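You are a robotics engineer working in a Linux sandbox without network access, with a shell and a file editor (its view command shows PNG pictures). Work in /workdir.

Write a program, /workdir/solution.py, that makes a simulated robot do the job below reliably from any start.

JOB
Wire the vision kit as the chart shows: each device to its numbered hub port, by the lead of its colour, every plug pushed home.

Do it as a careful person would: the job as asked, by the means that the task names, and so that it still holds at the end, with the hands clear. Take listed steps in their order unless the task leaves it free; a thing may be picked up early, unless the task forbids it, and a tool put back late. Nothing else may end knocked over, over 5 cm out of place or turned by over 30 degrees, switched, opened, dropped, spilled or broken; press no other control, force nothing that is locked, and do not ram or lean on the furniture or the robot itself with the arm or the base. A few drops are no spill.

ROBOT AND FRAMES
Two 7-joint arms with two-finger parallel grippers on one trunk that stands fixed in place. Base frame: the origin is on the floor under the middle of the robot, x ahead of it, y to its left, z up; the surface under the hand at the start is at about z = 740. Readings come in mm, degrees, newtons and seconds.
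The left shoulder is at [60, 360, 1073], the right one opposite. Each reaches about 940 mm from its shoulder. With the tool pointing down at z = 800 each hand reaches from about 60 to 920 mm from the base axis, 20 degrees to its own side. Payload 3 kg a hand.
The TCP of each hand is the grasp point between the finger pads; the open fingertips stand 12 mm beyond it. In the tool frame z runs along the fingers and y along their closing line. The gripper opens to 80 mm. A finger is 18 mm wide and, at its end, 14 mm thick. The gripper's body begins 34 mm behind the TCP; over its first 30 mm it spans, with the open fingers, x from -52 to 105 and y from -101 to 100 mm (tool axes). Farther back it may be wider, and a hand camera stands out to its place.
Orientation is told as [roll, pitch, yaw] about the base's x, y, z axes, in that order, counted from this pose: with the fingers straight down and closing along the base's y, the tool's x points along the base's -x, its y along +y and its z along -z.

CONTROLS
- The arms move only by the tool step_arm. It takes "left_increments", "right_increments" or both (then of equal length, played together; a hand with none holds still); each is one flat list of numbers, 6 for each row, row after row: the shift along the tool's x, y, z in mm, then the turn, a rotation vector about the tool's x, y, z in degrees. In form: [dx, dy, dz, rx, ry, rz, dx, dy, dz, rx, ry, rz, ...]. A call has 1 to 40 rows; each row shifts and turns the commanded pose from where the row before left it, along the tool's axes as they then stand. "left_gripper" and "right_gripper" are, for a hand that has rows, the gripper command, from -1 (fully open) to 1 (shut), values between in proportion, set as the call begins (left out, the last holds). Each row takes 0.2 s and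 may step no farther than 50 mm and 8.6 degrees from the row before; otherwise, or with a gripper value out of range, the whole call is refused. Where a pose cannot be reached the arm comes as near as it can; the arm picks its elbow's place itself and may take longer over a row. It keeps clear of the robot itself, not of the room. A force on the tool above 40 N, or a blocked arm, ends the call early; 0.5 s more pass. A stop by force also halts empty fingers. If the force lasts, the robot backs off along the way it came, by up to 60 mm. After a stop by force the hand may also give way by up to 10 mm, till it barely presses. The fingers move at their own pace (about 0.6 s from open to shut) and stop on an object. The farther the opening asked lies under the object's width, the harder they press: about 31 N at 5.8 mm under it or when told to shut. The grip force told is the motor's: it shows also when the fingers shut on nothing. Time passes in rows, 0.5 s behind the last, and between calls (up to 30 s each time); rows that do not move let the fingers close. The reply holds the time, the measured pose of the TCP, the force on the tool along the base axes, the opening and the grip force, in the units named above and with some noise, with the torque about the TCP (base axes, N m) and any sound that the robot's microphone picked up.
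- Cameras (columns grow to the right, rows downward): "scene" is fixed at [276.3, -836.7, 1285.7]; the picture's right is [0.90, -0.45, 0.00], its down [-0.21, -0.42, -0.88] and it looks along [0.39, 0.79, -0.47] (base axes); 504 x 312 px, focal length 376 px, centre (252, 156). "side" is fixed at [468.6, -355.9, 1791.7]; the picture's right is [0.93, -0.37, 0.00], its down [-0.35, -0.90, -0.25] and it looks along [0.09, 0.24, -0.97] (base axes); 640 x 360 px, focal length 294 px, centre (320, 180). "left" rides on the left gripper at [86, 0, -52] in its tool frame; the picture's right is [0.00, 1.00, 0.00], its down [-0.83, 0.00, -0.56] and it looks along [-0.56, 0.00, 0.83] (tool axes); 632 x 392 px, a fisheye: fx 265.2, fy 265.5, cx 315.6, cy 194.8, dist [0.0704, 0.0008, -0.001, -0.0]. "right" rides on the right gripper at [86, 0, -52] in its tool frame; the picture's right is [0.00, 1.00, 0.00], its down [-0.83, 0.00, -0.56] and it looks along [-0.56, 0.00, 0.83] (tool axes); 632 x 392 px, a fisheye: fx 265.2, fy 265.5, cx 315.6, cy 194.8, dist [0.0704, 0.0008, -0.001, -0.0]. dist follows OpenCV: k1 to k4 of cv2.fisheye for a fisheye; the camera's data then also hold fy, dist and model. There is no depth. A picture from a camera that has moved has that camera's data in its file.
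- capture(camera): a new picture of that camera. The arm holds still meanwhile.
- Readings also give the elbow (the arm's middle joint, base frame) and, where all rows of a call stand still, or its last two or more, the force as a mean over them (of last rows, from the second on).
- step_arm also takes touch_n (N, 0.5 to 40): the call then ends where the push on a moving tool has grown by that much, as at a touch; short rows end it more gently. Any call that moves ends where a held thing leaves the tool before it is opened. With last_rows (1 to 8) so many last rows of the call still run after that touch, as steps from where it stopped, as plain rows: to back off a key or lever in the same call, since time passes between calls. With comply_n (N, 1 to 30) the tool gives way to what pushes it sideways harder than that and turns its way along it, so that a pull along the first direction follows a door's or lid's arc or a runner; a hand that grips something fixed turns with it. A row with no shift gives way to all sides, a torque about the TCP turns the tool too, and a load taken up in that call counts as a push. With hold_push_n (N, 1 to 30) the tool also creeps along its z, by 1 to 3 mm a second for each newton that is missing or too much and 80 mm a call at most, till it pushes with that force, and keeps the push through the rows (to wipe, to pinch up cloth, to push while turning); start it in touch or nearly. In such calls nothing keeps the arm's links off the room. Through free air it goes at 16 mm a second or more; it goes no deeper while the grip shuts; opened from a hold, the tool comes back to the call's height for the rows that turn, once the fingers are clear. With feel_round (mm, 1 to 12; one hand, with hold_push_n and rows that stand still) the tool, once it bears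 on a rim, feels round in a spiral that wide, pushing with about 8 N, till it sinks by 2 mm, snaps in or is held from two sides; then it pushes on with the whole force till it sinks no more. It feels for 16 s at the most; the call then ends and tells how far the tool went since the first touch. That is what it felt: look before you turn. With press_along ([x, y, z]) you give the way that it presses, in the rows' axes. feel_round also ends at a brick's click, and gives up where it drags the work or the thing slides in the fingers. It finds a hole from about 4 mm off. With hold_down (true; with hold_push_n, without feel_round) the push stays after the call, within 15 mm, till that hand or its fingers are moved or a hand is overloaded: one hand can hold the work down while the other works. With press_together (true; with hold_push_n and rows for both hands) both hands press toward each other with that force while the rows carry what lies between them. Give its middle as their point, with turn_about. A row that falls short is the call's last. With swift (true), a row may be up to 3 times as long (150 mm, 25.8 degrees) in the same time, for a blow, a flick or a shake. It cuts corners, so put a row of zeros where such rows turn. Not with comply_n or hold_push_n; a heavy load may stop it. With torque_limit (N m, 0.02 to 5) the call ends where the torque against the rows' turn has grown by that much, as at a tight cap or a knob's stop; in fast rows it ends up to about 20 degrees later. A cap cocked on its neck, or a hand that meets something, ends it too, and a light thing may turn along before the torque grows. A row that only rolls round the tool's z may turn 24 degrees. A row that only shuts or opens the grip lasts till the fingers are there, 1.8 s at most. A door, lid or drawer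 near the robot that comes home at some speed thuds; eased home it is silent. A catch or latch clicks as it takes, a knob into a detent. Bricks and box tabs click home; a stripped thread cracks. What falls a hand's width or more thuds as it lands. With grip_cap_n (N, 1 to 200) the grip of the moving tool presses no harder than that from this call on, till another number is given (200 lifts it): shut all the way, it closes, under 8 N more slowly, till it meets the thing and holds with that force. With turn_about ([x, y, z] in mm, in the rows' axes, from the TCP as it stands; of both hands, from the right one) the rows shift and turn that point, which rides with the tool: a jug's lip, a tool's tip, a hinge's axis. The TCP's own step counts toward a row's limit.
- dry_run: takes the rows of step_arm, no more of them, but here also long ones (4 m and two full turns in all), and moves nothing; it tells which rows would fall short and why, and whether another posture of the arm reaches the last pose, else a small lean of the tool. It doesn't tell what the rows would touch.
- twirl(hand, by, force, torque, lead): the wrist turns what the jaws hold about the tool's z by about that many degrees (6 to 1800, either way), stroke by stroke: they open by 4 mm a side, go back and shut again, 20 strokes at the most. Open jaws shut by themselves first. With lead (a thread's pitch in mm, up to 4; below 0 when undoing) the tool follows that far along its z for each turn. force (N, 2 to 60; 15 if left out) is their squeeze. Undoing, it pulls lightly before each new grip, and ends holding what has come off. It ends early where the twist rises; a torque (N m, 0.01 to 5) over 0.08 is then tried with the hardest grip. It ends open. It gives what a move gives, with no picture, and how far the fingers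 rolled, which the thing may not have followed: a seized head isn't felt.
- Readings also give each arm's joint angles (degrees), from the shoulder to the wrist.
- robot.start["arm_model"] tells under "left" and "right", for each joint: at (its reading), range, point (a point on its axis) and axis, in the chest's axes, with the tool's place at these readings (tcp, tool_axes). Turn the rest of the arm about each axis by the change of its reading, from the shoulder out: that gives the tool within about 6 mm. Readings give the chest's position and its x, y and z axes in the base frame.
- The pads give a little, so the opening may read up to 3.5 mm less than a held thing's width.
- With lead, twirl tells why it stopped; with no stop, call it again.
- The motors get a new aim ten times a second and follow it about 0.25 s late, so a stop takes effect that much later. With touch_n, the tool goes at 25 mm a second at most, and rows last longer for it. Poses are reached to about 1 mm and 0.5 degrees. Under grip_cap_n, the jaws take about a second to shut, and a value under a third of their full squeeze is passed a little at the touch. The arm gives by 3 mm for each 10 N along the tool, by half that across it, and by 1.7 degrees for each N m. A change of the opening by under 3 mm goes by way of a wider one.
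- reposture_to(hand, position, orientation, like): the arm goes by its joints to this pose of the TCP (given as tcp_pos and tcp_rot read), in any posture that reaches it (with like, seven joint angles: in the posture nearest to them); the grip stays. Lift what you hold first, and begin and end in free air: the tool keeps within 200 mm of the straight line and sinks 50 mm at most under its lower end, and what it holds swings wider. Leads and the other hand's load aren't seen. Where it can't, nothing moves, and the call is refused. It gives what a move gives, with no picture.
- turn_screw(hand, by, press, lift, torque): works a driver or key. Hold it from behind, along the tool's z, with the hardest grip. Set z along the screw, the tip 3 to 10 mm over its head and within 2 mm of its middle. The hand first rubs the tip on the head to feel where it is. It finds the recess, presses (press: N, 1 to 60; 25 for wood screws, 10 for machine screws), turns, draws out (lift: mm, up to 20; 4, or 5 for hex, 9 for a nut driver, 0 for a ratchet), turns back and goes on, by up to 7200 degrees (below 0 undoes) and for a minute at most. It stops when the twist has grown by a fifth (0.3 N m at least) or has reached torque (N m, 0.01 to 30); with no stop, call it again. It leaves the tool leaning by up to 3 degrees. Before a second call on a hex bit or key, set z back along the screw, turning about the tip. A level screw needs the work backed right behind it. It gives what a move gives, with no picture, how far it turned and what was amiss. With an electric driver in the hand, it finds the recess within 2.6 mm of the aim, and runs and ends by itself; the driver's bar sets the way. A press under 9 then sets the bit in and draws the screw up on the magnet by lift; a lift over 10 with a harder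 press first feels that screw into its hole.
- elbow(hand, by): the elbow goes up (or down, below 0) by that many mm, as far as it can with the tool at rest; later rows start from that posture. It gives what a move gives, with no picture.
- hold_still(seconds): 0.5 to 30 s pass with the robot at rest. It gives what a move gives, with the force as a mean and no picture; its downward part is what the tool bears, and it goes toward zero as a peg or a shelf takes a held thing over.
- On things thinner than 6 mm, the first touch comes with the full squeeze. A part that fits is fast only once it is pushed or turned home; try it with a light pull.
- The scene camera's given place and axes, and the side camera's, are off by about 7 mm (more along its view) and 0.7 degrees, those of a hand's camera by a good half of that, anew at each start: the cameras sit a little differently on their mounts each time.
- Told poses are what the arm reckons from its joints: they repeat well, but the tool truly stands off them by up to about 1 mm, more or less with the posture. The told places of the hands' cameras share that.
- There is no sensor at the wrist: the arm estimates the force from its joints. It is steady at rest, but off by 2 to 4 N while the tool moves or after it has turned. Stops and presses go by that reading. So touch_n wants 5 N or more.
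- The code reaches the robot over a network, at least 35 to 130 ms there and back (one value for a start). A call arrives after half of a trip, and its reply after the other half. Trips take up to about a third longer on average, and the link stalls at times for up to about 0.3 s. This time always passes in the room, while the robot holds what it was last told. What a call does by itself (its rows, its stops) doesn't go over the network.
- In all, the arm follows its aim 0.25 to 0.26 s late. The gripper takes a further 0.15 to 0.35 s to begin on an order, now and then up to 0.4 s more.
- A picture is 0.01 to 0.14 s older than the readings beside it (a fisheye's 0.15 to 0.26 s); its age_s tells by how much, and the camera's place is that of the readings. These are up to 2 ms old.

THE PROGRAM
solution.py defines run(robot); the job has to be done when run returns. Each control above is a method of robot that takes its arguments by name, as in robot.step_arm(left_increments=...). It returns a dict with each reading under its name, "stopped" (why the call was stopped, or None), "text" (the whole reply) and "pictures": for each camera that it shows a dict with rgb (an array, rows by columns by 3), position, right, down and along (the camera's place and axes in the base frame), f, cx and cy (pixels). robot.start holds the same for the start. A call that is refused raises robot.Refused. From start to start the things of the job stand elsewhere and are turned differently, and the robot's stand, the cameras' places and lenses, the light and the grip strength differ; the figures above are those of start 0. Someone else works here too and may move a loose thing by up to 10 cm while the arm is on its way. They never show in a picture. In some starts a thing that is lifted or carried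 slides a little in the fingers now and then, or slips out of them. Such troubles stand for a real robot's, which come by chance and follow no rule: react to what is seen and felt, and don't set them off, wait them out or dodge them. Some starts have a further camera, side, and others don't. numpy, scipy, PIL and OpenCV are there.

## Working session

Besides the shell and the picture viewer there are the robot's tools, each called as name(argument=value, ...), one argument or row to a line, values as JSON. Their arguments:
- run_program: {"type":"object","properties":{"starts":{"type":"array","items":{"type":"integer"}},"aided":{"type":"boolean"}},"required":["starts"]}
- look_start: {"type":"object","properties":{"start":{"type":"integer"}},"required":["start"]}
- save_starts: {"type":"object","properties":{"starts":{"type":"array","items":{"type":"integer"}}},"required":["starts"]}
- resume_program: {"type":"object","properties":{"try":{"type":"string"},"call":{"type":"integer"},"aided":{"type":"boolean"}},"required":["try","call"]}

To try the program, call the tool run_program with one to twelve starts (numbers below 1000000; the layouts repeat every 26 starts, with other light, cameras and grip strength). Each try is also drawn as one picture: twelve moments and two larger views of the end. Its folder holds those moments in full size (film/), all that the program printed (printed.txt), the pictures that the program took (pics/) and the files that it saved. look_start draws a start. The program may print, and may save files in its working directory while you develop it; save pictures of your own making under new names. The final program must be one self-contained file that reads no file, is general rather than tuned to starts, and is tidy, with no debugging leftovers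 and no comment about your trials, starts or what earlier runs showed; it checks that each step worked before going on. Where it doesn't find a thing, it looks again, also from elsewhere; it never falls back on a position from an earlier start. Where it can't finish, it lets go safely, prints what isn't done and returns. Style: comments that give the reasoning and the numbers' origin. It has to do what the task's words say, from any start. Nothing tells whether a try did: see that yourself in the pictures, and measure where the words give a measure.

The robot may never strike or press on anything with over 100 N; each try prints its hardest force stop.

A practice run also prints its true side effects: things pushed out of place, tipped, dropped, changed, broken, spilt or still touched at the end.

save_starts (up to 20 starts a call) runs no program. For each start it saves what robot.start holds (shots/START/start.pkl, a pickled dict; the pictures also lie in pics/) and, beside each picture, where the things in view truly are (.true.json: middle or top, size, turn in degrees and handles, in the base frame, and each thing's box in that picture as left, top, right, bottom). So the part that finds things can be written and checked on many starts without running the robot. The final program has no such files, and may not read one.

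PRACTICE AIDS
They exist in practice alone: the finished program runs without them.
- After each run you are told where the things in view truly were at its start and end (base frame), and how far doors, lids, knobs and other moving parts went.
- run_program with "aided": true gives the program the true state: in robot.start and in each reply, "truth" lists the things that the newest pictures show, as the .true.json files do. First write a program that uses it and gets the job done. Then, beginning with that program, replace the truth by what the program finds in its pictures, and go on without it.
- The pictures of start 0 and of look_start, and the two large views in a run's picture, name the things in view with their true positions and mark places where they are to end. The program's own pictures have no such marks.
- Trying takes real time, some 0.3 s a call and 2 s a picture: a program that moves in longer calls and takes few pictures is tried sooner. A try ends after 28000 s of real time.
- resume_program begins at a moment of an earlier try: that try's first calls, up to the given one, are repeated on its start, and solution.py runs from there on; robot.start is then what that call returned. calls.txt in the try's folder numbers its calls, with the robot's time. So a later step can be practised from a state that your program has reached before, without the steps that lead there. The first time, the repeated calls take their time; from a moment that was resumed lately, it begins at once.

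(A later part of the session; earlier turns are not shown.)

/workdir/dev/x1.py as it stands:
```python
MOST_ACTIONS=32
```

```bash
cd /workdir/dev && cat src/20_view.py src/30_hand.py src/60_leads.py
```

```text
# --------------------------------------------------------------------------------------------
# Pictures
# --------------------------------------------------------------------------------------------

# The rims of a unit cube's faces, in short pieces because a fisheye bends straight lines.
SQUARE = np.transpose([np.interp(np.arange(32) / 8, range(5), side)
                       for side in ([0, 1, 1, 0, 0], [0, 0, 1, 1, 0])])
CUBE_FACES = np.array([np.insert(SQUARE, axis, end, 1) for axis in range(3) for end in (0, 1)])


class Lens:
    """OpenCV's fisheye model."""

    def __init__(self, picture):
        self.focal = np.array([picture["f"], picture["fy"]])
        self.centre = np.array([picture["cx"], picture["cy"]])
        self.series = np.append(np.asarray(picture["dist"])[::-1], 1.0)
        rows, columns = picture["rgb"].shape[:2]
        flat = (np.stack(np.meshgrid(range(columns), range(rows)), -1) - self.centre) / self.focal
        bent = angle = length(flat)[..., None]
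        for _ in range(15):
            angle = bent / np.polyval(self.series, angle ** 2)
        self.rays = np.concatenate([unit(flat) * np.sin(angle), np.cos(angle)], -1)
        self.rays = self.rays.astype(np.float32)
        # The image circle is as wide as the picture; its rim is blurred.
        self.unlit = bent[..., 0] * self.focal[0] > columns / 2 - 8

    def project(self, points):
        angle = np.arctan2(length(points[..., :2]), points[..., 2])[..., None]
        bent = angle * np.polyval(self.series, np.minimum(angle, 1.5) ** 2)
        return self.centre + self.focal * bent * unit(points[..., :2])


def sample(image, pixels, outside=0.0):
    """Interpolated values of a one-channel image at (column, row) places."""
    return ndimage.map_coordinates(np.asarray(image, np.float32), [pixels[..., 1], pixels[..., 0]],
                                   order=1, cval=outside)


def blur(image, sigma):
    return cv2.GaussianBlur(np.asarray(image, np.float32), (0, 0), sigma)


def widened(mask, pixels):
    disc = cv2.getStructuringElement(cv2.MORPH_ELLIPSE, (2 * pixels + 1,) * 2)
    return cv2.dilate(mask.astype(np.uint8), disc) > 0


def blobs(mask, least):
    """The connected patches of at least so many pixels, largest first, as (column, row) lists."""
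    count, labels, stats, _ = cv2.connectedComponentsWithStats(mask.astype(np.uint8))
    areas = stats[:, cv2.CC_STAT_AREA]
    return [np.argwhere(labels == k)[:, ::-1]
            for k in sorted(range(1, count), key=lambda k: -areas[k]) if areas[k] >= least]


# depth: pixels within the lead's outline (negative outside); blind: where it could be unseen.
Evidence = namedtuple("Evidence", "depth blind")


class View:
    """One picture of a hand's camera."""

    def __init__(self, hand, picture):
        self.hand, self.lens = hand, hand.lens
        self.rgb = np.asarray(picture["rgb"], np.uint8)
        self.told_camera = Pose(picture["position"], np.transpose(
            [picture["right"], picture["down"], picture["along"]]))
        self.told_tool = hand.told_pose()
        self.opening = hand.opening()
        self.evidences = {}

    @property
    def camera(self):
        return self.hand.kit.inverse() @ self.told_camera @ self.hand.mount

    @property
    def tool(self):
        return self.hand.kit.inverse() @ self.told_tool

    def project(self, points):
        return self.lens.project(self.camera.inner(points))

    def pixel_size(self, points):
        return length(points - self.camera.at) / self.lens.focal[0]

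    def rays(self, pixels):
        return self.lens.rays[pixels[..., 1], pixels[..., 0]] @ self.camera.axes.T

    def at_height(self, pixels, z):
        """Where the pixels' rays come down to that height (very far off if they don't)."""
        rays, origin = self.rays(pixels), self.camera.at
        return origin + rays * ((z - origin[2]) / np.minimum(rays[..., 2], -1e-3))[..., None]

    def flattened(self, origin, right, down, size):
        """The brightness over a plane; right and down are one pixel's steps."""
        places = lattice(range(size[1]), range(size[0])) @ np.array([down, right]) + origin
        return sample(self.brightness, self.project(places)).reshape(size[::-1])

    def outline(self, boxes, frame=Pose()):
        """The pixels that these boxes, given in that frame, cover."""
        mask = np.zeros(self.rgb.shape[:2], np.uint8)
        for low, high in boxes:
            for face in self.project(frame.outer(low + CUBE_FACES * (high - low))):
                cv2.fillPoly(mask, [np.int32(face.round())], 1)
        return mask > 0

    @cached_property
    def brightness(self):
        return self.rgb.max(2).astype(np.float32)

    @cached_property
    def hidden(self):
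        """Pixels that show the hand itself, or nothing."""
        boxes = [*grown(finger_boxes(self.opening), 0.5), grown(HAND_BOXES[0], 3)]
        return self.outline(boxes, self.tool) | self.lens.unlit

    @cached_property
    def kit_outlines(self):
        """For each colour, the pixels where the kit looks like it; under None, the whole kit."""
        return {key: self.outline([grown(bounds, 1.5) for bounds, alike in KIT_PARTS
                                   if key is None or key in alike]) for key in (None, *COLOURS)}

    @cached_property
    def hsv(self):
        """Hue, saturation and value, with the table in front of the kit as neutral grey."""
        pixels = np.argwhere(~self.hidden)[::23, ::-1]
        x, y, _ = self.at_height(pixels, 0.0).T
        pixels = pixels[(x < -20) & (x > 15 - BENCH_DEPTH) & (np.abs(y) < 550)]
        if len(pixels) > 500:
            self.hand.grey = np.median(self.rgb[pixels[:, 1], pixels[:, 0]], axis=0) + 0.5
        return cv2.cvtColor(blur(self.rgb / self.hand.grey, 0.6), cv2.COLOR_RGB2HSV)

    def tinted(self, tint):
        """Pixels of that hue with a good half of its saturation."""
        hue, saturation = TINTS[tint]
        spread = 11 if hue < 60 else 20    # red, orange and yellow lie close together
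        h, s, v = cv2.split(self.hsv)
        return ((np.abs(wrap(h - hue)) < spread) & (s > 0.56 * saturation) & (s * v > 0.14)
                & ~self.lens.unlit)

    @cached_property
    def leads(self):
        """The pixels of each lead. White is what is far brighter than the table around it."""
        _, saturation, value = cv2.split(self.hsv)
        masks = {}
        for colour in TINTS.keys() & COLOURS:
            # Blur spreads a strong colour; a third of its strength still keeps the shaded sides.
            strength = saturation * value * self.tinted(colour)
            masks[colour] = strength > cv2.dilate(strength, np.ones((7, 7))) / 3
        plain = ~widened(np.any(list(masks.values()), axis=0), 1) & ~self.hidden
        table = open_table = (plain & ~self.kit_outlines[None])[::4, ::4]
        coarse = value[::4, ::4]
        for _ in range(3):
            level = (blur(coarse * table, 6) + 1e-3) / (blur(table, 6) + 1e-3)
            table = open_table & (coarse < 1.25 * level)
        # The white lead is about 2.1 times as bright as the table, its shaded sides 1.2 times.
        glow = value / cv2.resize(level, value.shape[::-1]) * (plain & (saturation < 0.27))
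        masks["white"] = (glow > 1.2) & widened(glow > 1.45, 3)
        return {colour: masks[colour] & ~self.kit_outlines[colour] for colour in COLOURS}

    def evidence(self, colour):
        """What the picture tells of one lead."""
        if colour not in self.evidences:
            own = self.leads[colour]
            others = np.any([mask for key, mask in self.leads.items() if key != colour], axis=0)
            blind = (widened(others, 2) | self.hidden | self.kit_outlines[colour]) & ~own
            inside, outside = (cv2.distanceTransform(np.uint8(mask), cv2.DIST_L2, 5)
                               for mask in (own, ~own))
            depth = blur(np.where(own, inside - 0.5, 0.5 - np.minimum(outside, 99)), 0.6)
            self.evidences[colour] = Evidence(depth, blind.astype(np.float32))
        return self.evidences[colour]

    def depth_in(self, colour, points):
        """How many mm the points seem to lie within the lead's outline; NaN if it can't be told."""
        evidence, pixels = self.evidence(colour), self.project(points)
        depth = sample(evidence.depth, pixels) * self.pixel_size(points)
        behind_kit = (points[..., 0] > 0) & (sample(self.kit_outlines[None], pixels) > 0.5)
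        blind = (sample(evidence.blind, pixels, 1.0) > 0.5) | (behind_kit & (depth < 0))
        return np.where(blind, np.nan, depth)


# --------------------------------------------------------------------------------------------
# Moving a hand
# --------------------------------------------------------------------------------------------

ROW_TIME = 0.2
STILL_ROW = [0.0] * 6
TRAVEL_Z = 170.0    # with the TCP this high the hand clears the whole kit


class Hand:
    """One arm with its gripper and camera. Its methods take and give poses in the kit's frame."""

    def __init__(self, robot, name, kit):
        self.robot, self.name = robot, name
        self.side = 1 if name == "left" else -1
        self.reply = robot.start
        self.lens = Lens(robot.start["pictures"][name])
        self.shoulder = np.add(robot.start["chest position"],
                               robot.start["arm_model"][name]["point"][0])
        self.kit = kit        # as this arm reckons it, which takes up the arm's own error
        self.mount = Pose()   # the true camera in the frame of the told one
        self.grey = np.full(3, 90.0)

    def reading(self, key):
        return np.array(self.reply[f"{self.name}_{key}"], float)

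    def told_pose(self):
        spin = Rotation.from_euler("xyz", self.reading("tcp_rot"), degrees=True).as_matrix()
        return Pose(self.reading("tcp_pos"), spin @ tool_pose(np.zeros(3)).axes)

    def pose(self):
        return self.kit.inverse() @ self.told_pose()

    def opening(self):
        return float(self.reading("gripper_width"))

    def holds(self, plug):
        """Whether the shut fingers stand as wide as a plug, or else a cord; the pads give 1 mm."""
        return 10.5 < self.opening() < 14.5 if plug else 1.5 < self.opening() < 6.5

    def heard(self, sound):
        return sound in str(self.reply.get("heard", ""))

    def reaches(self, pose):
        """Whether the arm gets there with some slack in its elbow and its last joint.

        By the arm's model the wrist lies 207 mm behind the TCP and 88 mm to the side, at most
        719 mm from the shoulder, and the last joint turns 119 degrees outward, 209 inward.
        """
        x, y, z = (self.kit @ pose).inner(self.shoulder) + 207 * Z
        outward = self.side * np.degrees(np.arctan2(y, x))
        return np.hypot(np.hypot(x, y) - 88, z) < 708 and -150 < outward < 108

    def play(self, rows, opening=None, **options):
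        """Send rows, 40 at a time. True if they all ran."""
        if opening is not None:
            options[f"{self.name}_gripper"] = float(1 - 2 * opening / FULL_OPENING)
        for first in range(0, len(rows), 40):
            options[f"{self.name}_increments"] = np.ravel(rows[first:first + 40]).tolist()
            self.reply = self.robot.step_arm(**options)
            if self.reply["stopped"]:
                return False
        return True

    def move(self, *poses, speed=200.0, rest=0, **options):
        """Go through the poses on straight lines, then stand for `rest` rows. True if there.

        The rows count from the measured pose, so a short last move takes out the arm's offset.
        """
        rows, last = [], self.pose()
        for pose in poses:
            for step in last.steps_to(pose, speed * ROW_TIME, 8.0):
                rows.append([*last.inner(step.at), *last.turn_to(step)])
                last = step
        ran = self.play(rows + [STILL_ROW] * rest, **options)
        return ran and length(self.pose().at - last.at) < 6 and length(self.pose().turn_to(last)) < 3

    def grip(self, opening):
        """Set the fingers. They may take 0.75 s to begin, so wait till they stand."""
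        self.play([STILL_ROW] * 3, opening)
        if abs(self.opening() - opening) > 2 and self.reading("finger_force") < 10:
            self.play([STILL_ROW] * 3, opening)

    def unwind(self):
        """Bring the elbow back up and the wrist back behind the hand; they drift with use."""
        joints = self.reading("joint angles")
        if abs(joints[2]) < 30 and abs(joints[4]) < 30:
            return
        bearing = -self.side * heading(self.told_pose().at - self.shoulder)
        like = [bearing, 30, 0, 100, 0, 50, bearing + self.side * self.reading("tcp_rot")[2]]
        try:
            self.reply = self.robot.reposture_to(
                hand=self.name, position=self.reading("tcp_pos").tolist(),
                orientation=self.reading("tcp_rot").tolist(), like=[float(a) for a in like])
        except self.robot.Refused:
            pass    # nothing moved; it is tried again after the next scan

    def look(self):
        return View(self, self.robot.capture(camera=self.name)["pictures"][self.name])

    def look_from(self, *poses, **options):
        # Two still rows, because the picture is up to 0.26 s older than the pose told with it.
        self.move(*poses, rest=2, **options)
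        return self.look()

    def rise(self):
        if self.pose().at[2] < TRAVEL_Z - 5:
            self.move(self.pose().at_height(TRAVEL_Z))

    def park(self):
        """Rise, and stand before the own shoulder, out of the other arm's way."""
        spot = self.kit.inverse() @ tool_pose(self.shoulder + [380, self.side * 50, -10])
        if length(self.pose().at - spot.at) > 10:
            self.rise()
            self.move(spot, speed=240)



# --------------------------------------------------------------------------------------------
# Seeing the leads
# --------------------------------------------------------------------------------------------

# A plug as three convex pieces: the body with its 1.5 mm bevels, the boot, and the cord's start.
BODY_CORNERS = (lattice(*[(-1, 1)] * 3)[:, None] * (PLUG_HALF - 1.5 + 1.5 * np.eye(3))).reshape(-1, 3)
RING = np.array([turn(angle * X) @ Y for angle in range(0, 360, 30)])
PLUG_PIECES = [BODY_CORNERS, np.concatenate([5 * RING - 12 * X, 3 * RING + BOOT_END * X]),
               np.concatenate([CORD_RADIUS * RING + x * X for x in (-15, -45)])]
# Points well inside a plug, and just outside it.
PLUG_CORE = np.concatenate([lattice(range(-10, 11, 4), (-4, 4), [0]),
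                            lattice(range(-31, -14, 2), [0], [0])])
PLUG_HALO = np.concatenate([lattice((-8, 0, 8), (-12, 12), [0]), lattice([20], (-5, 0, 5), [0]),
                            lattice((-28, -23), (-8, 8), [0]), [[26, 0, 0]]])

# pose: where the plug lies; cord: the way its cord runs from the boot, a point every 5 mm.
Plug = namedtuple("Plug", "pose cord")


def plug_pose(at, yaw, pitch=0.0):
    return Pose(at, turn(yaw * Z) @ turn(-pitch * Y))


def centre_line(views, colour):
    """Points along the middle of a lead, and its radius at each.

    Each pixel on the middle of its outline is followed along its ray to the height at which
    the other views see the lead's middle too.
    """
    heights = np.arange(CORD_RADIUS, 75, 1.5)
    found = [np.zeros((0, 4))]
    for view in views:
        depth = view.evidence(colour).depth
        crest = (depth > 0.6) & (depth > cv2.morphologyEx(depth, cv2.MORPH_OPEN, np.ones((3, 3))) + 0.3)
        pixels = np.argwhere(crest)[::2, ::-1]
        if len(pixels) == 0:
            continue
        points = np.stack([view.at_height(pixels, z) for z in heights], 1)
        radii = depth[pixels[:, 1], pixels[:, 0]][:, None] * view.pixel_size(points)
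        seen = np.array([other.depth_in(colour, points) for other in views if other is not view])
        misses = np.nan_to_num(np.clip(np.minimum(radii, 6.5) - seen, 0, 8), nan=1.2).mean(0)
        # What no other view confirms is taken to lie on the table, as most of a lead does.
        misses[:, 1:] += 9 * np.isnan(seen).all(0)[:, 1:]
        best = np.arange(len(pixels)), (misses + 0.015 * heights).argmin(1)
        found.append(np.column_stack([points[best], radii[best]])[misses[best] < 2])
    found = np.concatenate(found)
    x, y, _, radius = found.T
    # The chart, with its drawn leads, stands behind the middle of the row.
    found = found[(x > -BENCH_DEPTH) & (x < np.where(np.abs(y) < 330, 88, 200)) & (np.abs(y) < 630)
                  & (radius < 14)]
    return found[:, :3], found[:, 3]


def plug_likeness(views, colour, places, axes):
    """How much a plug with these axes is seen at each place: 1 at best, about 0.3 on a cord."""
    def filled(points):
        seen = np.array([view.depth_in(colour, places[:, None] + points @ axes.T) for view in views])
        return np.nan_to_num(np.clip(np.fmin.reduce(seen) / 2 + 0.5, 0, 1), nan=0.5).mean(1)

    return 2 * filled(PLUG_CORE) - filled(PLUG_HALO) - 1


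def outside_plug(view, pose, pixels):
    """How many mm the pixels lie outside the outline of a plug at that pose."""
    distances = []
    for piece in PLUG_PIECES:
        corners = view.project(pose.outer(piece))
        hull = corners[cv2.convexHull(np.float32(corners), returnPoints=False)[:, 0]]
        outward = unit(np.roll(hull, -1, 0) - hull) @ [[0, -1], [1, 0]]
        distances.append((pixels @ outward.T - (hull * outward).sum(1)).max(1))
    return np.min(distances, axis=0) * view.pixel_size(pose.at)


def fit_plug(views, colour, pose):
    """Shift and turn a plug till its outline lies on the lead's edge in all views."""
    edges = []
    for view in views:
        depth, blind = view.evidence(colour)
        pixels = np.argwhere((np.abs(depth) < 0.6) & ~widened(blind, 1))[:, ::-1]
        pixels = pixels[length(pixels - view.project(pose.at)) * view.pixel_size(pose.at) < 28]
        edges.append((view, pixels, depth[pixels[:, 1], pixels[:, 0]] * view.pixel_size(pose.at)))

    def errors(v, lying):
        # v[5] takes up an outline that is seen a little too wide or too narrow all round.
        misses = [outside_plug(view, plug_pose(v[:3], *v[3:5]), pixels) + depth - v[5]
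                  for view, pixels, depth in edges]
        flat = np.repeat([0.5 * (v[2] - lying), 0.1 * v[4]], 40) if lying else [0.1 * v[4]]
        return np.concatenate([*misses, flat, [0.1 * (v[2] - pose.at[2]), 2 * v[5]]])

    def fitted(guess, tolerance, lying=None):
        return least_squares(errors, guess, args=[lying], loss="cauchy", f_scale=tolerance,
                             x_scale=[1, 1, 2, 5, 8, 0.5], max_nfev=12, ftol=2e-3).x

    v = fitted([*pose.at, heading(pose.axes[:, 0]), 0, 0], 1.5)
    # The shaded foot of a plug is often missed, which makes it seem up to 5 mm too high.
    lying = next((z for z in (PLUG_HALF[2], SOCKET_Z) if -9 < v[2] - z < 6 and abs(v[4]) < 10), None)
    if lying:
        v[2], v[4] = lying, 0
    v = fitted(v, 0.8, lying)
    return plug_pose(v[:3], *v[3:5])


def follow_cord(points, pose):
    """The cord behind a plug, as far as it can be followed; it may be hidden for 25 mm."""
    cord, way, unseen = [pose.outer(BOOT_END * X)], -pose.axes[:, 0], 0
    # Heights are measured less well than places, so they count less.
    squash = np.array([1, 1, 0.3])
    while unseen <= 5 and len(cord) < CORD_LENGTH / 5:
        ahead = cord[-1] + 5 * way
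        near = points[length((points - ahead) * squash) < 4 + unseen]
        unseen = 0 if len(near) else unseen + 1
        if len(near):
            aside = np.median(near, axis=0) - ahead
            ahead = ahead + aside - (aside @ way) * way
        cord.append(ahead)
        way = unit(way + unit((cord[-1] - cord[max(len(cord) - 3, 0)]) * squash))
    return np.array(cord[:len(cord) - unseen])


class Lead:
    """One lead as a few views show it."""

    def __init__(self, views, colour):
        self.views, self.colour = views, colour
        self.points, self.radii = centre_line(views, colour)

    def fills(self, socket):
        """Whether a plug of this lead sticks in that socket, or the views can't tell."""
        depths = np.array([view.depth_in(self.colour, seat_of(socket) + PLUG_CORE) for view in self.views])
        log("    fills", socket, np.mean(depths < -2), np.mean(depths > 0)) if np.mean(depths < -2) > 0.05 or np.mean(depths > 0) < 0.3 else 0  #DEV
        return np.sum(depths < -2) <= np.sum(depths > 0) / 2

    @cached_property
    def plugs(self):
        """The plugs that lie about loose: at most two."""
        seats = np.array([seat_of(socket) for socket in SOCKETS])
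        thick = self.points[np.argsort(-self.radii)[:np.sum(self.radii > 4.8)]]
        thick = thick[length(thick[:, None] - seats).min(1) > 22]
        nudges = lattice((-8, -4, 0, 4, 8), (-3, 0, 3), [0])
        found = []
        while len(thick):
            group = length((thick - thick[0]) * [1, 1, 0.5]) < 12
            spot, thick = np.median(thick[group], axis=0), thick[~group]
            tries = []
            for yaw in range(0, 360, 15):
                pose = plug_pose(spot, yaw)
                scores = plug_likeness(self.views, self.colour, pose.outer(nudges), pose.axes)
                tries.append((scores.max(), pose @ Pose(nudges[scores.argmax()])))
            score, pose = max(tries, key=lambda tried: tried[0])
            if score > 0.25:
                pose = fit_plug(self.views, self.colour, pose)
                found.append((plug_likeness(self.views, self.colour, pose.at[None], pose.axes)[0], pose))
                thick = thick[(np.abs(pose.inner(thick)) > PLUG_HALF + [6, 0, 10]).any(1)]
        plugs = []
        for score, pose in sorted(found, key=lambda tried: -tried[0]):
            new = all(length(pose.at - plug.pose.at) > 11 for plug in plugs)
            if score > 0.5 and new and length(pose.at - seats).min() > 15:
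                plugs.append(Plug(pose, follow_cord(self.points, pose)))
        log("   ", self.colour, [(round(float(s), 2), *p.at.round().astype(int).tolist(), round(float(heading(p.axes[:, 0]))), round(float(57 * p.axes[2, 0]))) for s, p in found], [len(p.cord) * 5 for p in plugs])  #DEV
        return plugs[:2]
```

```bash
cd /workdir/dev && cat brief.py acts.py ends.py ed.py pic.py; ./build.sh dev/x1.py
```

```text
import sys,re,os
for run in sys.argv[1:]:
    f=f'/workdir/runs/{run}/log.txt'
    if not os.path.exists(f): f=f.replace('log.','printed.')
    out=[]
    for l in open(f):
        m=re.search(r'ACT (\d+) (\w)\w+ (.*?) (left|right) c(\S+)',l)
        if m: out.append((f'{m[1]}:' if not out or len(out)%4==0 else '')+f"{m[2]}{ {'tow':'~','lay':'_','sort':'^'}.get(m[3]) or m[3][-1 if ' ' in m[3] else 0]}"+('x' if float(m[5])>5 and m[3].isupper() else ''))
        elif (m:=re.search(r'NOPLAN (\w)',l)): out.append(m[1]+'?')
        elif (m:=re.search(r'(FAILED \w+|LOST .*|pop|thud|left the tool|passed its limit)',l)): out.append('['+m[1]+']')
    print(run,' '.join(out))
import sys,glob,cv2,numpy as np
from mont import grid
run=sys.argv[1]; lo=int(sys.argv[2]) if len(sys.argv)>2 else 0; hi=int(sys.argv[3]) if len(sys.argv)>3 else 9999
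k=float(sys.argv[4]) if len(sys.argv)>4 else .8
fs=[f for f in sorted(glob.glob(f'/workdir/runs/{run}/act_*.jpg')) if lo<=int(f[-8:-4])<=hi][:12]
ims=[cv2.resize(cv2.imread(f),None,fx=k,fy=k,interpolation=cv2.INTER_AREA) for f in fs]
cv2.imwrite('/workdir/view/acts.png',grid(ims,min(len(ims),3 if len(ims)!=4 else 2)))
from replay import *
import sys
for run in sys.argv[1:]:
    st,rec=load_rec(run); T={}
    for n,kw,q in rec[-40:]:
        if isinstance(q,dict):
            for t in q.get('truth') or []:
                if 'plug' in t['name']: T[(t['name'][:-5],round(t['centre'][1]/17))]=(t['centre'],t.get('yaw'))
    print(run,[(k[0],v[0][0],v[0][2],v[1]) for k,v in sorted(T.items())])
D='/workdir/dev/src/'
def sub(f,a,b):
    t=open(D+f).read(); assert t.count(a)==1,(f,a,t.count(a)); open(D+f,'w').write(t.replace(a,b))
def span(f,a,b,new):
    t=open(D+f).read(); i=t.index(a); j=t.index(b,i+1) if b else len(t); open(D+f,'w').write(t[:i]+new+t[j:])
import sys,pickle,glob,cv2,numpy as np
from mont import grid
def pics(run):
    st,rec=pickle.load(open(f'/workdir/runs/{run}/rec.pkl','rb'))
    fs=sorted(glob.glob(f'/workdir/runs/{run}/pics/*.png'),key=lambda f:int(f.split('/')[-1].split('_')[0]))
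    idx=[i+1 for i,r in enumerate(rec) if r[0]=='capture']
    return dict(zip(idx,fs[len(fs)-len(idx):]))
if __name__=='__main__':
    ims=[]
    for a in sys.argv[1:]:
        run,lo,hi=a.split(':')
        for i,f in pics(run).items():
            if int(lo)<=i<=int(hi):
                im=cv2.resize(cv2.imread(f),(632,392)); im=cv2.convertScaleAbs(im,alpha=1.4); cv2.putText(im,f'{run} {i}',(5,20),0,.6,(255,255,255)); ims.append(cv2.resize(im,None,fx=.8,fy=.8,interpolation=cv2.INTER_AREA))
    cv2.imwrite('/workdir/view/a.png',grid(ims,min(3,len(ims))))
```

run_program(
  starts=[0,3,4,5,6,10,11,12,15,16,20,22],
  aided=true,
)

```text
start 0: the program ran to its end; ended at 834 s after 496 calls; force stops 0; side effects: none; picture: runs/016_start0/film.png
truly, at the start (base frame, mm): yellow lead middle [609.0, -1.0, 743.0]; yellow plug middle [715.0, 50.0, 746.0], turned -76.0 degrees; yellow plug middle [727.0, 3.0, 746.0], turned -76.0 degrees; red lead middle [511.0, 226.0, 740.0]; red plug middle [617.0, 277.0, 746.0], turned -76.0 degrees; red plug middle [629.0, 231.0, 746.0], turned -76.0 degrees; white lead middle [628.0, -172.0, 743.0]; white plug middle [712.0, -89.0, 746.0], turned -57.0 degrees; white plug middle [738.0, -129.0, 746.0], turned -57.0 degrees; green lead middle [689.0, 25.0, 748.0]; green plug middle [734.0, 132.0, 746.0], turned -33.0 degrees; green plug middle [774.0, 106.0, 746.0], turned -33.0 degrees; purple lead middle [629.0, -439.0, 744.0]; purple plug middle [734.0, -383.0, 747.0], turned -75.0 degrees; purple plug middle [747.0, -430.0, 746.0], turned -72.0 degrees; blue lead middle [674.0, -377.0, 743.0]
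truly, at the end (base frame, mm): yellow lead middle [683.0, 110.0, 766.0]; yellow plug middle [775.0, 239.0, 786.0], turned -86.0 degrees; yellow plug middle [776.0, -15.0, 785.0], turned -90.0 degrees; red lead middle [679.0, 35.0, 765.0]; red plug middle [776.0, 155.0, 785.0], turned -90.0 degrees; red plug middle [776.0, -83.0, 785.0], turned -90.0 degrees; white lead middle [672.0, -26.0, 761.0]; white plug middle [776.0, 70.0, 785.0], turned -90.0 degrees; white plug middle [776.0, -117.0, 785.0], turned -90.0 degrees; green lead middle [677.0, -157.0, 761.0]; green plug middle [776.0, -49.0, 785.0], turned -90.0 degrees; green plug middle [776.0, -270.0, 785.0], turned -90.0 degrees; purple lead middle [674.0, -252.0, 764.0]; purple plug middle [776.0, -151.0, 785.0], turned -90.0 degrees; purple plug middle [776.0, -355.0, 785.0], turned -91.0 degrees; blue lead middle [682.0, -309.0, 769.0]
All twelve plugs are home as the chart shows.

start 3: the program ran to its end; ended at 742 s after 460 calls; force stops 0; side effects: none; picture: runs/016_start3/film.png
truly, at the start (base frame, mm): yellow lead middle [623.0, 96.0, 743.0]; yellow plug middle [707.0, 179.0, 746.0], turned -57.0 degrees; yellow plug middle [733.0, 138.0, 746.0], turned -57.0 degrees; red lead middle [844.0, 341.0, 746.0]; red plug middle [814.0, 459.0, 747.0], turned -11.0 degrees; red plug middle [861.0, 449.0, 746.0], turned -11.0 degrees; white lead middle [596.0, -49.0, 743.0]; white plug middle [681.0, 33.0, 746.0], turned -58.0 degrees; white plug middle [707.0, -7.0, 746.0], turned -58.0 degrees; green lead middle [645.0, 237.0, 743.0]; green plug middle [751.0, 290.0, 746.0], turned -75.0 degrees; green plug middle [763.0, 244.0, 746.0], turned -75.0 degrees; purple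 lead middle [685.0, -312.0, 743.0]; purple plug middle [732.0, -203.0, 746.0], turned -35.0 degrees; purple plug middle [771.0, -231.0, 746.0], turned -35.0 degrees; blue lead middle [634.0, -194.0, 743.0]
truly, at the end (base frame, mm): yellow lead middle [683.0, 262.0, 767.0]; yellow plug middle [775.0, 389.0, 786.0], turned -85.0 degrees; yellow plug middle [776.0, 135.0, 785.0], turned -90.0 degrees; red lead middle [681.0, 200.0, 766.0]; red plug middle [776.0, 67.0, 785.0], turned 90.0 degrees; red plug middle [776.0, 305.0, 785.0], turned 90.0 degrees; white lead middle [672.0, 123.0, 761.0]; white plug middle [776.0, 220.0, 785.0], turned -90.0 degrees; white plug middle [776.0, 33.0, 785.0], turned -90.0 degrees; green lead middle [678.0, -9.0, 761.0]; green plug middle [776.0, 101.0, 785.0], turned -90.0 degrees; green plug middle [776.0, -120.0, 785.0], turned -90.0 degrees; purple lead middle [674.0, -103.0, 763.0]; purple plug middle [776.0, -1.0, 785.0], turned -90.0 degrees; purple plug middle [776.0, -205.0, 785.0], turned -90.0 degrees; blue lead middle [682.0, -159.0, 767.0]
All twelve plugs are home as the chart shows.

start 4: the program ran to its end; ended at 1107 s after 669 calls; force stops 0; side effects: none; picture: runs/016_start4/film.png
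truly, at the start (base frame, mm): yellow lead middle [624.0, -43.0, 743.0]; yellow plug middle [687.0, 56.0, 746.0], turned -45.0 degrees; yellow plug middle [722.0, 22.0, 746.0], turned -45.0 degrees; red lead middle [709.0, 179.0, 743.0]; red plug middle [733.0, 295.0, 746.0], turned -23.0 degrees; red plug middle [777.0, 275.0, 746.0], turned -23.0 degrees; white lead middle [630.0, -153.0, 743.0]; white plug middle [688.0, -51.0, 746.0], turned -42.0 degrees; white plug middle [724.0, -83.0, 746.0], turned -42.0 degrees; green lead middle [646.0, 134.0, 744.0]; green plug middle [759.0, 162.0, 747.0], turned -88.0 degrees; green plug middle [764.0, 115.0, 747.0], turned -89.0 degrees; purple lead middle [644.0, -284.0, 744.0]; purple plug middle [759.0, -252.0, 747.0], turned -86.0 degrees; purple plug middle [759.0, -301.0, 746.0], turned -85.0 degrees; blue lead middle [664.0, -257.0, 744.0]
truly, at the end (base frame, mm): yellow lead middle [683.0, 160.0, 765.0]; yellow plug middle [775.0, 289.0, 786.0], turned -85.0 degrees; yellow plug middle [776.0, 35.0, 785.0], turned -90.0 degrees; red lead middle [686.0, 76.0, 768.0]; red plug middle [776.0, -33.0, 785.0], turned 90.0 degrees; red plug middle [776.0, 205.0, 785.0], turned 91.0 degrees; white lead middle [672.0, 24.0, 760.0]; white plug middle [776.0, 120.0, 785.0], turned -89.0 degrees; white plug middle [775.0, -67.0, 784.0], turned -90.0 degrees; green lead middle [676.0, -111.0, 765.0]; green plug middle [776.0, 1.0, 785.0], turned -90.0 degrees; green plug middle [776.0, -220.0, 785.0], turned -90.0 degrees; purple lead middle [674.0, -202.0, 762.0]; purple plug middle [776.0, -101.0, 785.0], turned -90.0 degrees; purple plug middle [776.0, -305.0, 785.0], turned -91.0 degrees; blue lead middle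 [682.0, -258.0, 770.0]
All twelve plugs are home as the chart shows.

start 5: the program ran to its end; ended at 706 s after 432 calls; force stops 0; side effects: none; picture: runs/016_start5/film.png
truly, at the start (base frame, mm): yellow lead middle [603.0, 30.0, 743.0]; yellow plug middle [713.0, 72.0, 746.0], turned -81.0 degrees; yellow plug middle [720.0, 24.0, 746.0], turned -81.0 degrees; red lead middle [591.0, 174.0, 743.0]; red plug middle [627.0, 287.0, 746.0], turned -30.0 degrees; red plug middle [669.0, 263.0, 746.0], turned -30.0 degrees; white lead middle [648.0, -145.0, 743.0]; white plug middle [720.0, -52.0, 746.0], turned -50.0 degrees; white plug middle [751.0, -88.0, 746.0], turned -50.0 degrees; green lead middle [658.0, 65.0, 746.0]; green plug middle [699.0, 173.0, 746.0], turned -27.0 degrees; green plug middle [742.0, 151.0, 746.0], turned -27.0 degrees; purple lead middle [591.0, -384.0, 743.0]; purple plug middle [689.0, -317.0, 747.0], turned -66.0 degrees; purple plug middle [707.0, -361.0, 746.0], turned -68.0 degrees; blue lead middle [676.0, -268.0, 743.0]
truly, at the end (base frame, mm): yellow lead middle [683.0, 160.0, 765.0]; yellow plug middle [775.0, 289.0, 786.0], turned -86.0 degrees; yellow plug middle [775.0, 35.0, 784.0], turned -90.0 degrees; red lead middle [680.0, 84.0, 766.0]; red plug middle [776.0, 205.0, 785.0], turned -90.0 degrees; red plug middle [776.0, -33.0, 785.0], turned -90.0 degrees; white lead middle [672.0, 25.0, 763.0]; white plug middle [776.0, 120.0, 785.0], turned -90.0 degrees; white plug middle [776.0, -67.0, 785.0], turned -90.0 degrees; green lead middle [693.0, -109.0, 767.0]; green plug middle [775.0, 1.0, 785.0], turned -167.0 degrees; green plug middle [775.0, -220.0, 786.0], turned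 175.0 degrees; purple lead middle [674.0, -202.0, 763.0]; purple plug middle [776.0, -101.0, 785.0], turned -90.0 degrees; purple plug middle [776.0, -305.0, 785.0], turned -90.0 degrees; blue lead middle [682.0, -259.0, 767.0]
All twelve plugs are home as the chart shows.

start 6: the program ran to its end; ended at 693 s after 417 calls; force stops 0; side effects: none; picture: runs/016_start6/film.png
truly, at the start (base frame, mm): yellow lead middle [593.0, -36.0, 744.0]; yellow plug middle [672.0, 55.0, 746.0], turned -53.0 degrees; yellow plug middle [701.0, 10.0, 747.0], turned -54.0 degrees; red lead middle [482.0, 238.0, 733.0]; red plug middle [593.0, 275.0, 746.0], turned -83.0 degrees; red plug middle [598.0, 227.0, 747.0], turned -83.0 degrees; white lead middle [617.0, -107.0, 743.0]; white plug middle [719.0, -46.0, 747.0], turned -68.0 degrees; white plug middle [733.0, -91.0, 746.0], turned -71.0 degrees; green lead middle [691.0, 8.0, 743.0]; green plug middle [725.0, 121.0, 746.0], turned -28.0 degrees; green plug middle [767.0, 98.0, 746.0], turned -28.0 degrees; purple lead middle [590.0, -321.0, 743.0]; purple plug middle [700.0, -279.0, 747.0], turned -78.0 degrees; purple plug middle [708.0, -326.0, 746.0], turned -78.0 degrees; blue lead middle [648.0, -267.0, 744.0]
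truly, at the end (base frame, mm): yellow lead middle [683.0, 160.0, 766.0]; yellow plug middle [775.0, 289.0, 786.0], turned -86.0 degrees; yellow plug middle [776.0, 35.0, 785.0], turned -90.0 degrees; red lead middle [679.0, 85.0, 765.0]; red plug middle [776.0, 205.0, 785.0], turned -90.0 degrees; red plug middle [776.0, -33.0, 785.0], turned -90.0 degrees; white lead middle [672.0, 24.0, 761.0]; white plug middle [776.0, 120.0, 785.0], turned -90.0 degrees; white plug middle [776.0, -67.0, 785.0], turned -90.0 degrees; green lead middle [677.0, -109.0, 761.0]; green plug middle [776.0, 1.0, 785.0], turned -90.0 degrees; green plug middle [776.0, -220.0, 785.0], turned -90.0 degrees; purple lead middle [674.0, -202.0, 763.0]; purple plug middle [776.0, -101.0, 785.0], turned -90.0 degrees; purple plug middle [776.0, -305.0, 785.0], turned -90.0 degrees; blue lead middle [682.0, -259.0, 767.0]
All twelve plugs are home as the chart shows.

start 10: the program ran to its end; ended at 734 s after 432 calls; force stops 0; side effects: none; picture: runs/016_start10/film.png
truly, at the start (base frame, mm): yellow lead middle [620.0, -40.0, 743.0]; yellow plug middle [687.0, 57.0, 746.0], turned -47.0 degrees; yellow plug middle [720.0, 22.0, 746.0], turned -47.0 degrees; red lead middle [551.0, 222.0, 743.0]; red plug middle [643.0, 296.0, 746.0], turned -63.0 degrees; red plug middle [665.0, 253.0, 746.0], turned -63.0 degrees; white lead middle [629.0, -153.0, 743.0]; white plug middle [689.0, -51.0, 746.0], turned -42.0 degrees; white plug middle [725.0, -83.0, 746.0], turned -42.0 degrees; green lead middle [489.0, 64.0, 736.0]; green plug middle [601.0, 99.0, 747.0], turned -84.0 degrees; green plug middle [606.0, 52.0, 746.0], turned -84.0 degrees; purple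 lead middle [654.0, -423.0, 743.0]; purple plug middle [709.0, -318.0, 746.0], turned -40.0 degrees; purple plug middle [746.0, -349.0, 746.0], turned -40.0 degrees; blue lead middle [675.0, -324.0, 743.0]
truly, at the end (base frame, mm): yellow lead middle [683.0, 160.0, 765.0]; yellow plug middle [775.0, 289.0, 786.0], turned -86.0 degrees; yellow plug middle [776.0, 35.0, 785.0], turned -90.0 degrees; red lead middle [679.0, 85.0, 765.0]; red plug middle [776.0, 205.0, 785.0], turned -90.0 degrees; red plug middle [776.0, -33.0, 785.0], turned -90.0 degrees; white lead middle [672.0, 26.0, 763.0]; white plug middle [776.0, 120.0, 785.0], turned -90.0 degrees; white plug middle [776.0, -67.0, 785.0], turned -90.0 degrees; green lead middle [676.0, -116.0, 761.0]; green plug middle [774.0, 0.0, 785.0], turned -87.0 degrees; green plug middle [776.0, -220.0, 785.0], turned -90.0 degrees; purple lead middle [674.0, -200.0, 763.0]; purple plug middle [775.0, -101.0, 786.0], turned -90.0 degrees; purple plug middle [776.0, -305.0, 785.0], turned -90.0 degrees; blue lead middle [690.0, -250.0, 771.0]
All twelve plugs are home as the chart shows.

start 11: the program ran to its end; ended at 753 s after 471 calls; force stops 0; side effects: none; picture: runs/016_start11/film.png
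truly, at the start (base frame, mm): yellow lead middle [618.0, -45.0, 744.0]; yellow plug middle [709.0, 31.0, 746.0], turned -63.0 degrees; yellow plug middle [731.0, -12.0, 746.0], turned -63.0 degrees; red lead middle [618.0, 172.0, 743.0]; red plug middle [668.0, 279.0, 746.0], turned -37.0 degrees; red plug middle [707.0, 250.0, 746.0], turned -37.0 degrees; white lead middle [662.0, -229.0, 743.0]; white plug middle [678.0, -113.0, 746.0], turned -20.0 degrees; white plug middle [723.0, -129.0, 746.0], turned -20.0 degrees; green lead middle [549.0, -56.0, 743.0]; green plug middle [576.0, 60.0, 746.0], turned -25.0 degrees; green plug middle [619.0, 39.0, 747.0], turned -24.0 degrees; purple lead middle [591.0, -451.0, 743.0]; purple plug middle [667.0, -361.0, 746.0], turned -52.0 degrees; purple plug middle [696.0, -399.0, 746.0], turned -52.0 degrees; blue lead middle [667.0, -333.0, 743.0]
truly, at the end (base frame, mm): yellow lead middle [684.0, 110.0, 765.0]; yellow plug middle [775.0, 239.0, 786.0], turned -86.0 degrees; yellow plug middle [776.0, -15.0, 785.0], turned -90.0 degrees; red lead middle [680.0, 35.0, 765.0]; red plug middle [776.0, 155.0, 785.0], turned -89.0 degrees; red plug middle [775.0, -83.0, 786.0], turned -89.0 degrees; white lead middle [672.0, -26.0, 763.0]; white plug middle [776.0, 70.0, 785.0], turned -90.0 degrees; white plug middle [776.0, -117.0, 785.0], turned -90.0 degrees; green lead middle [677.0, -160.0, 763.0]; green plug middle [776.0, -49.0, 785.0], turned -89.0 degrees; green plug middle [776.0, -270.0, 785.0], turned -90.0 degrees; purple lead middle [674.0, -252.0, 763.0]; purple plug middle [776.0, -151.0, 785.0], turned -90.0 degrees; purple plug middle [776.0, -355.0, 785.0], turned -90.0 degrees; blue lead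 middle [685.0, -303.0, 771.0]
All twelve plugs are home as the chart shows.

start 12: the program ran to its end; ended at 762 s after 461 calls; force stops 0; side effects: none; picture: runs/016_start12/film.png
truly, at the start (base frame, mm): yellow lead middle [640.0, -143.0, 743.0]; yellow plug middle [689.0, -50.0, 746.0], turned -20.0 degrees; yellow plug middle [734.0, -67.0, 746.0], turned -20.0 degrees; red lead middle [636.0, 235.0, 743.0]; red plug middle [744.0, 284.0, 746.0], turned -77.0 degrees; red plug middle [755.0, 237.0, 746.0], turned -77.0 degrees; white lead middle [609.0, -232.0, 743.0]; white plug middle [696.0, -152.0, 746.0], turned -59.0 degrees; white plug middle [721.0, -193.0, 746.0], turned -59.0 degrees; green lead middle [685.0, -21.0, 743.0]; green plug middle [732.0, 70.0, 746.0], turned -16.0 degrees; green plug middle [778.0, 57.0, 746.0], turned -16.0 degrees; purple lead middle [671.0, -545.0, 743.0]; purple plug middle [724.0, -440.0, 746.0], turned -39.0 degrees; purple plug middle [761.0, -470.0, 746.0], turned -39.0 degrees; blue lead middle [640.0, -410.0, 743.0]
truly, at the end (base frame, mm): yellow lead middle [715.0, 64.0, 789.0]; yellow plug middle [775.0, 189.0, 785.0], turned 94.0 degrees; yellow plug middle [776.0, -65.0, 785.0], turned -90.0 degrees; red lead middle [680.0, -14.0, 764.0]; red plug middle [776.0, 105.0, 785.0], turned -90.0 degrees; red plug middle [776.0, -133.0, 785.0], turned -90.0 degrees; white lead middle [672.0, -76.0, 762.0]; white plug middle [776.0, 20.0, 785.0], turned -90.0 degrees; white plug middle [775.0, -167.0, 786.0], turned -90.0 degrees; green lead middle [680.0, -198.0, 762.0]; green plug middle [776.0, -99.0, 785.0], turned -90.0 degrees; green plug middle [776.0, -320.0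, 785.0], turned -90.0 degrees; purple lead middle [674.0, -300.0, 762.0]; purple plug middle [776.0, -201.0, 785.0], turned -90.0 degrees; purple plug middle [776.0, -405.0, 785.0], turned -90.0 degrees; blue lead middle [683.0, -360.0, 767.0]
All twelve plugs are home as the chart shows.

start 15: the program ran to its end; ended at 667 s after 395 calls; force stops 0; side effects: none; picture: runs/016_start15/film.png
truly, at the start (base frame, mm): yellow lead middle [632.0, -41.0, 744.0]; yellow plug middle [691.0, 56.0, 746.0], turned -44.0 degrees; yellow plug middle [731.0, 29.0, 746.0], turned -44.0 degrees; red lead middle [647.0, 270.0, 743.0]; red plug middle [734.0, 350.0, 746.0], turned -60.0 degrees; red plug middle [759.0, 308.0, 746.0], turned -60.0 degrees; white lead middle [627.0, -151.0, 743.0]; white plug middle [699.0, -57.0, 746.0], turned -49.0 degrees; white plug middle [730.0, -94.0, 746.0], turned -49.0 degrees; green lead middle [552.0, -45.0, 744.0]; green plug middle [573.0, 77.0, 746.0], turned -20.0 degrees; green plug middle [609.0, 49.0, 747.0], turned -15.0 degrees; purple lead middle [680.0, -433.0, 743.0]; purple plug middle [722.0, -323.0, 746.0], turned -33.0 degrees; purple plug middle [762.0, -349.0, 746.0], turned -33.0 degrees; blue lead middle [649.0, -254.0, 743.0]
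truly, at the end (base frame, mm): yellow lead middle [683.0, 159.0, 767.0]; yellow plug middle [775.0, 289.0, 786.0], turned -85.0 degrees; yellow plug middle [776.0, 35.0, 785.0], turned -90.0 degrees; red lead middle [679.0, 85.0, 765.0]; red plug middle [776.0, 205.0, 785.0], turned -89.0 degrees; red plug middle [775.0, -33.0, 786.0], turned -90.0 degrees; white lead middle [671.0, 23.0, 761.0]; white plug middle [776.0, 120.0, 785.0], turned -90.0 degrees; white plug middle [775.0, -67.0, 784.0], turned -90.0 degrees; green lead middle [678.0, -112.0, 761.0]; green plug middle [776.0, 1.0, 785.0], turned -90.0 degrees; green plug middle [776.0, -220.0, 785.0], turned -90.0 degrees; purple lead middle [675.0, -200.0, 762.0]; purple plug middle [776.0, -101.0, 785.0], turned -90.0 degrees; purple plug middle [776.0, -305.0, 785.0], turned -90.0 degrees; blue lead middle [682.0, -259.0, 767.0]
All twelve plugs are home as the chart shows.

start 16: the program ran to its end; ended at 703 s after 433 calls; force stops 0; side effects: none; picture: runs/016_start16/film.png
truly, at the start (base frame, mm): yellow lead middle [627.0, 69.0, 743.0]; yellow plug middle [701.0, 161.0, 746.0], turned -51.0 degrees; yellow plug middle [732.0, 124.0, 746.0], turned -51.0 degrees; red lead middle [659.0, 301.0, 743.0]; red plug middle [737.0, 362.0, 746.0], turned -38.0 degrees; red plug middle [775.0, 332.0, 746.0], turned -38.0 degrees; white lead middle [649.0, -63.0, 743.0]; white plug middle [717.0, 33.0, 746.0], turned -47.0 degrees; white plug middle [750.0, -2.0, 746.0], turned -47.0 degrees; green lead middle [628.0, 191.0, 743.0]; green plug middle [691.0, 291.0, 746.0], turned -44.0 degrees; green plug middle [726.0, 257.0, 746.0], turned -44.0 degrees; purple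 lead middle [658.0, -334.0, 743.0]; purple plug middle [726.0, -237.0, 746.0], turned -47.0 degrees; purple plug middle [759.0, -272.0, 746.0], turned -47.0 degrees; blue lead middle [650.0, -150.0, 743.0]
truly, at the end (base frame, mm): yellow lead middle [683.0, 261.0, 765.0]; yellow plug middle [775.0, 389.0, 785.0], turned -86.0 degrees; yellow plug middle [776.0, 135.0, 785.0], turned -90.0 degrees; red lead middle [685.0, 197.0, 766.0]; red plug middle [776.0, 305.0, 785.0], turned -90.0 degrees; red plug middle [776.0, 67.0, 785.0], turned -90.0 degrees; white lead middle [672.0, 124.0, 763.0]; white plug middle [776.0, 220.0, 785.0], turned -90.0 degrees; white plug middle [775.0, 33.0, 786.0], turned -90.0 degrees; green lead middle [677.0, -11.0, 762.0]; green plug middle [776.0, 101.0, 785.0], turned -90.0 degrees; green plug middle [775.0, -120.0, 786.0], turned -90.0 degrees; purple lead middle [674.0, -102.0, 763.0]; purple plug middle [776.0, -1.0, 786.0], turned -90.0 degrees; purple plug middle [776.0, -205.0, 785.0], turned -90.0 degrees; blue lead middle [683.0, -159.0, 768.0]
All twelve plugs are home as the chart shows.

start 20: the program ran to its end; ended at 1409 s after 950 calls; force stops 0; side effects: none; picture: runs/016_start20/film.png
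truly, at the start (base frame, mm): yellow lead middle [673.0, -33.0, 743.0]; yellow plug middle [706.0, 80.0, 746.0], turned -28.0 degrees; yellow plug middle [748.0, 58.0, 746.0], turned -28.0 degrees; red lead middle [735.0, 301.0, 758.0]; red plug middle [811.0, 383.0, 746.0], turned -58.0 degrees; red plug middle [837.0, 342.0, 747.0], turned -58.0 degrees; white lead middle [630.0, -135.0, 744.0]; white plug middle [712.0, -51.0, 747.0], turned -56.0 degrees; white plug middle [740.0, -91.0, 746.0], turned -56.0 degrees; green lead middle [670.0, 83.0, 743.0]; green plug middle [713.0, 190.0, 746.0], turned -29.0 degrees; green plug middle [755.0, 167.0, 746.0], turned -29.0 degrees; purple lead middle [651.0, -362.0, 744.0]; purple plug middle [760.0, -316.0, 747.0], turned -75.0 degrees; purple plug middle [767.0, -357.0, 746.0], turned -76.0 degrees; blue lead middle [663.0, -315.0, 744.0]
truly, at the end (base frame, mm): yellow lead middle [661.0, 21.0, 768.0]; yellow plug middle [776.0, 35.0, 784.0], turned -90.0 degrees; yellow plug middle [767.0, 31.0, 797.0], turned -71.0 degrees; red lead middle [682.0, 76.0, 770.0]; red plug middle [776.0, 205.0, 785.0], turned -6.0 degrees; red plug middle [775.0, -33.0, 784.0], turned -90.0 degrees; white lead middle [747.0, 43.0, 766.0]; white plug middle [776.0, 120.0, 786.0], turned 90.0 degrees; white plug middle [776.0, -67.0, 785.0], turned 137.0 degrees; green lead middle [678.0, -109.0, 761.0]; green plug middle [776.0, 1.0, 785.0], turned -90.0 degrees; green plug middle [776.0, -220.0, 785.0], turned -90.0 degrees; purple lead middle [674.0, -203.0, 763.0]; purple plug middle [776.0, -101.0, 785.0], turned -90.0 degrees; purple plug middle [776.0, -305.0, 785.0], turned -90.0 degrees; blue lead middle [682.0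, -259.0, 768.0]
Stopped: the remaining plugs were not found or cannot be reached
Not done: yellow plug in LIGHT A

start 22: the program ran to its end; ended at 871 s after 513 calls; force stops 0; side effects: none; picture: runs/016_start22/film.png
truly, at the start (base frame, mm): yellow lead middle [661.0, 79.0, 744.0]; yellow plug middle [699.0, 174.0, 746.0], turned -12.0 degrees; yellow plug middle [746.0, 165.0, 746.0], turned -12.0 degrees; red lead middle [693.0, 303.0, 743.0]; red plug middle [730.0, 404.0, 746.0], turned -14.0 degrees; red plug middle [776.0, 393.0, 746.0], turned -14.0 degrees; white lead middle [619.0, -15.0, 743.0]; white plug middle [719.0, 49.0, 746.0], turned -69.0 degrees; white plug middle [736.0, 4.0, 746.0], turned -69.0 degrees; green lead middle [679.0, 141.0, 743.0]; green plug middle [693.0, 258.0, 746.0], turned -18.0 degrees; green plug middle [738.0, 243.0, 746.0], turned -18.0 degrees; purple lead middle [650.0, -253.0, 743.0]; purple plug middle [752.0, -194.0, 746.0], turned -72.0 degrees; purple plug middle [767.0, -240.0, 747.0], turned -72.0 degrees; blue lead middle [606.0, -111.0, 743.0]
truly, at the end (base frame, mm): yellow lead middle [684.0, 266.0, 765.0]; yellow plug middle [776.0, 389.0, 785.0], turned -87.0 degrees; yellow plug middle [776.0, 135.0, 785.0], turned -90.0 degrees; red lead middle [691.0, 201.0, 766.0]; red plug middle [776.0, 67.0, 785.0], turned -90.0 degrees; red plug middle [775.0, 305.0, 784.0], turned 11.0 degrees; white lead middle [672.0, 124.0, 762.0]; white plug middle [776.0, 220.0, 785.0], turned -90.0 degrees; white plug middle [776.0, 33.0, 785.0], turned -90.0 degrees; green lead middle [677.0, -10.0, 762.0]; green plug middle [776.0, 101.0, 785.0], turned -89.0 degrees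; green plug middle [776.0, -120.0, 785.0], turned -90.0 degrees; purple lead middle [674.0, -103.0, 763.0]; purple plug middle [776.0, -1.0, 785.0], turned -90.0 degrees; purple plug middle [776.0, -205.0, 785.0], turned -90.0 degrees; blue lead middle [683.0, -158.0, 767.0]
All twelve plugs are home as the chart shows.
```

```bash
cd /workdir/dev && cp -r src src_016 && python3 brief.py 016_start{0,3,4,5,6,10,11,12,15,16,20,22}
```

```text
016_start0 55:b^ b? y^ y? 116:g^ g2 gO w4 199:wI p~ p~ p^ 276:p5 [FAILED take] p5x [FAILED take] 306:p5x pE r3 rC 387:b6 bB y1 yA
016_start3 55:b^ b? y^ y? 117:gO g2 w4 wI 207:p5 pE r_ r~ 278:r_ r3x rC b6 359:bB y1 y~ yA
016_start4 55:b^ b? y^ y? 117:gO g? w4 g2 197:wI p~ p~ p5 270:pE r~ r~ [pop] [LOST HUB 2] r~ [LOST OUTFEED] g2 g? r~ g~ g~ 431:gO r^ r^ r_ 516:r3 rC b6 bB 604:y1 yA
016_start5 55:b^ b? y^ y? 116:g^ gO g2 w^ 205:w4 wI p5 pE 280:r3 rC b6 bB 367:y1 yA
016_start6 55:b^ b? y^ y? 118:g2x gO w4 wI 211:p~ p5 pE r3 290:rC b6 bB y1 377:yA
016_start10 55:b^ b? y^ y? 110:gO g2 w~ [pop] [LOST OUTFEED] wI w4 gO 236:p5 pE r3 rC 323:y1 yA b6 bB
016_start11 55:b^ b? y^ [FAILED take] 100:y^ [FAILED take] y^ y? 145:gO g2 w~ wI 228:w~ w_ w4 p5 299:pE r3 rC b6 387:bB y1 yA
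016_start12 55:b^ b? y^ y? 118:g2x gO wI w_ 201:w4 p5 pE r_ 289:r3 rC b6 bB 378:y1 y~ yA
016_start15 55:b^ b? y^ y? 111:gO g2 w4 wI 198:p5 pE r3 rC 287:b6 bB y1 yA
016_start16 55:b^ b? y^ y? 117:gO g2 wI w_ 196:w4 r~ r3 r_ 268:rC p5 pE b6 348:bB y1 yA
016_start20 55:b^ b? y^ y? 116:g~ gO g2 w4 207:w_ [FAILED take] w_ [FAILED take] 239:w~ wI p5 pE 315:r_ r~ r~ r_ 397:r^ r3 rC y_ 482:y1 b6 bB y?
016_start22 55:b^ b? y^ y? 117:gO g2 w^ w4 209:wI p5 pE r^ 290:rCx r~ r~ r~ 368:r3 y1 y_ yA 447:b6 bB
```

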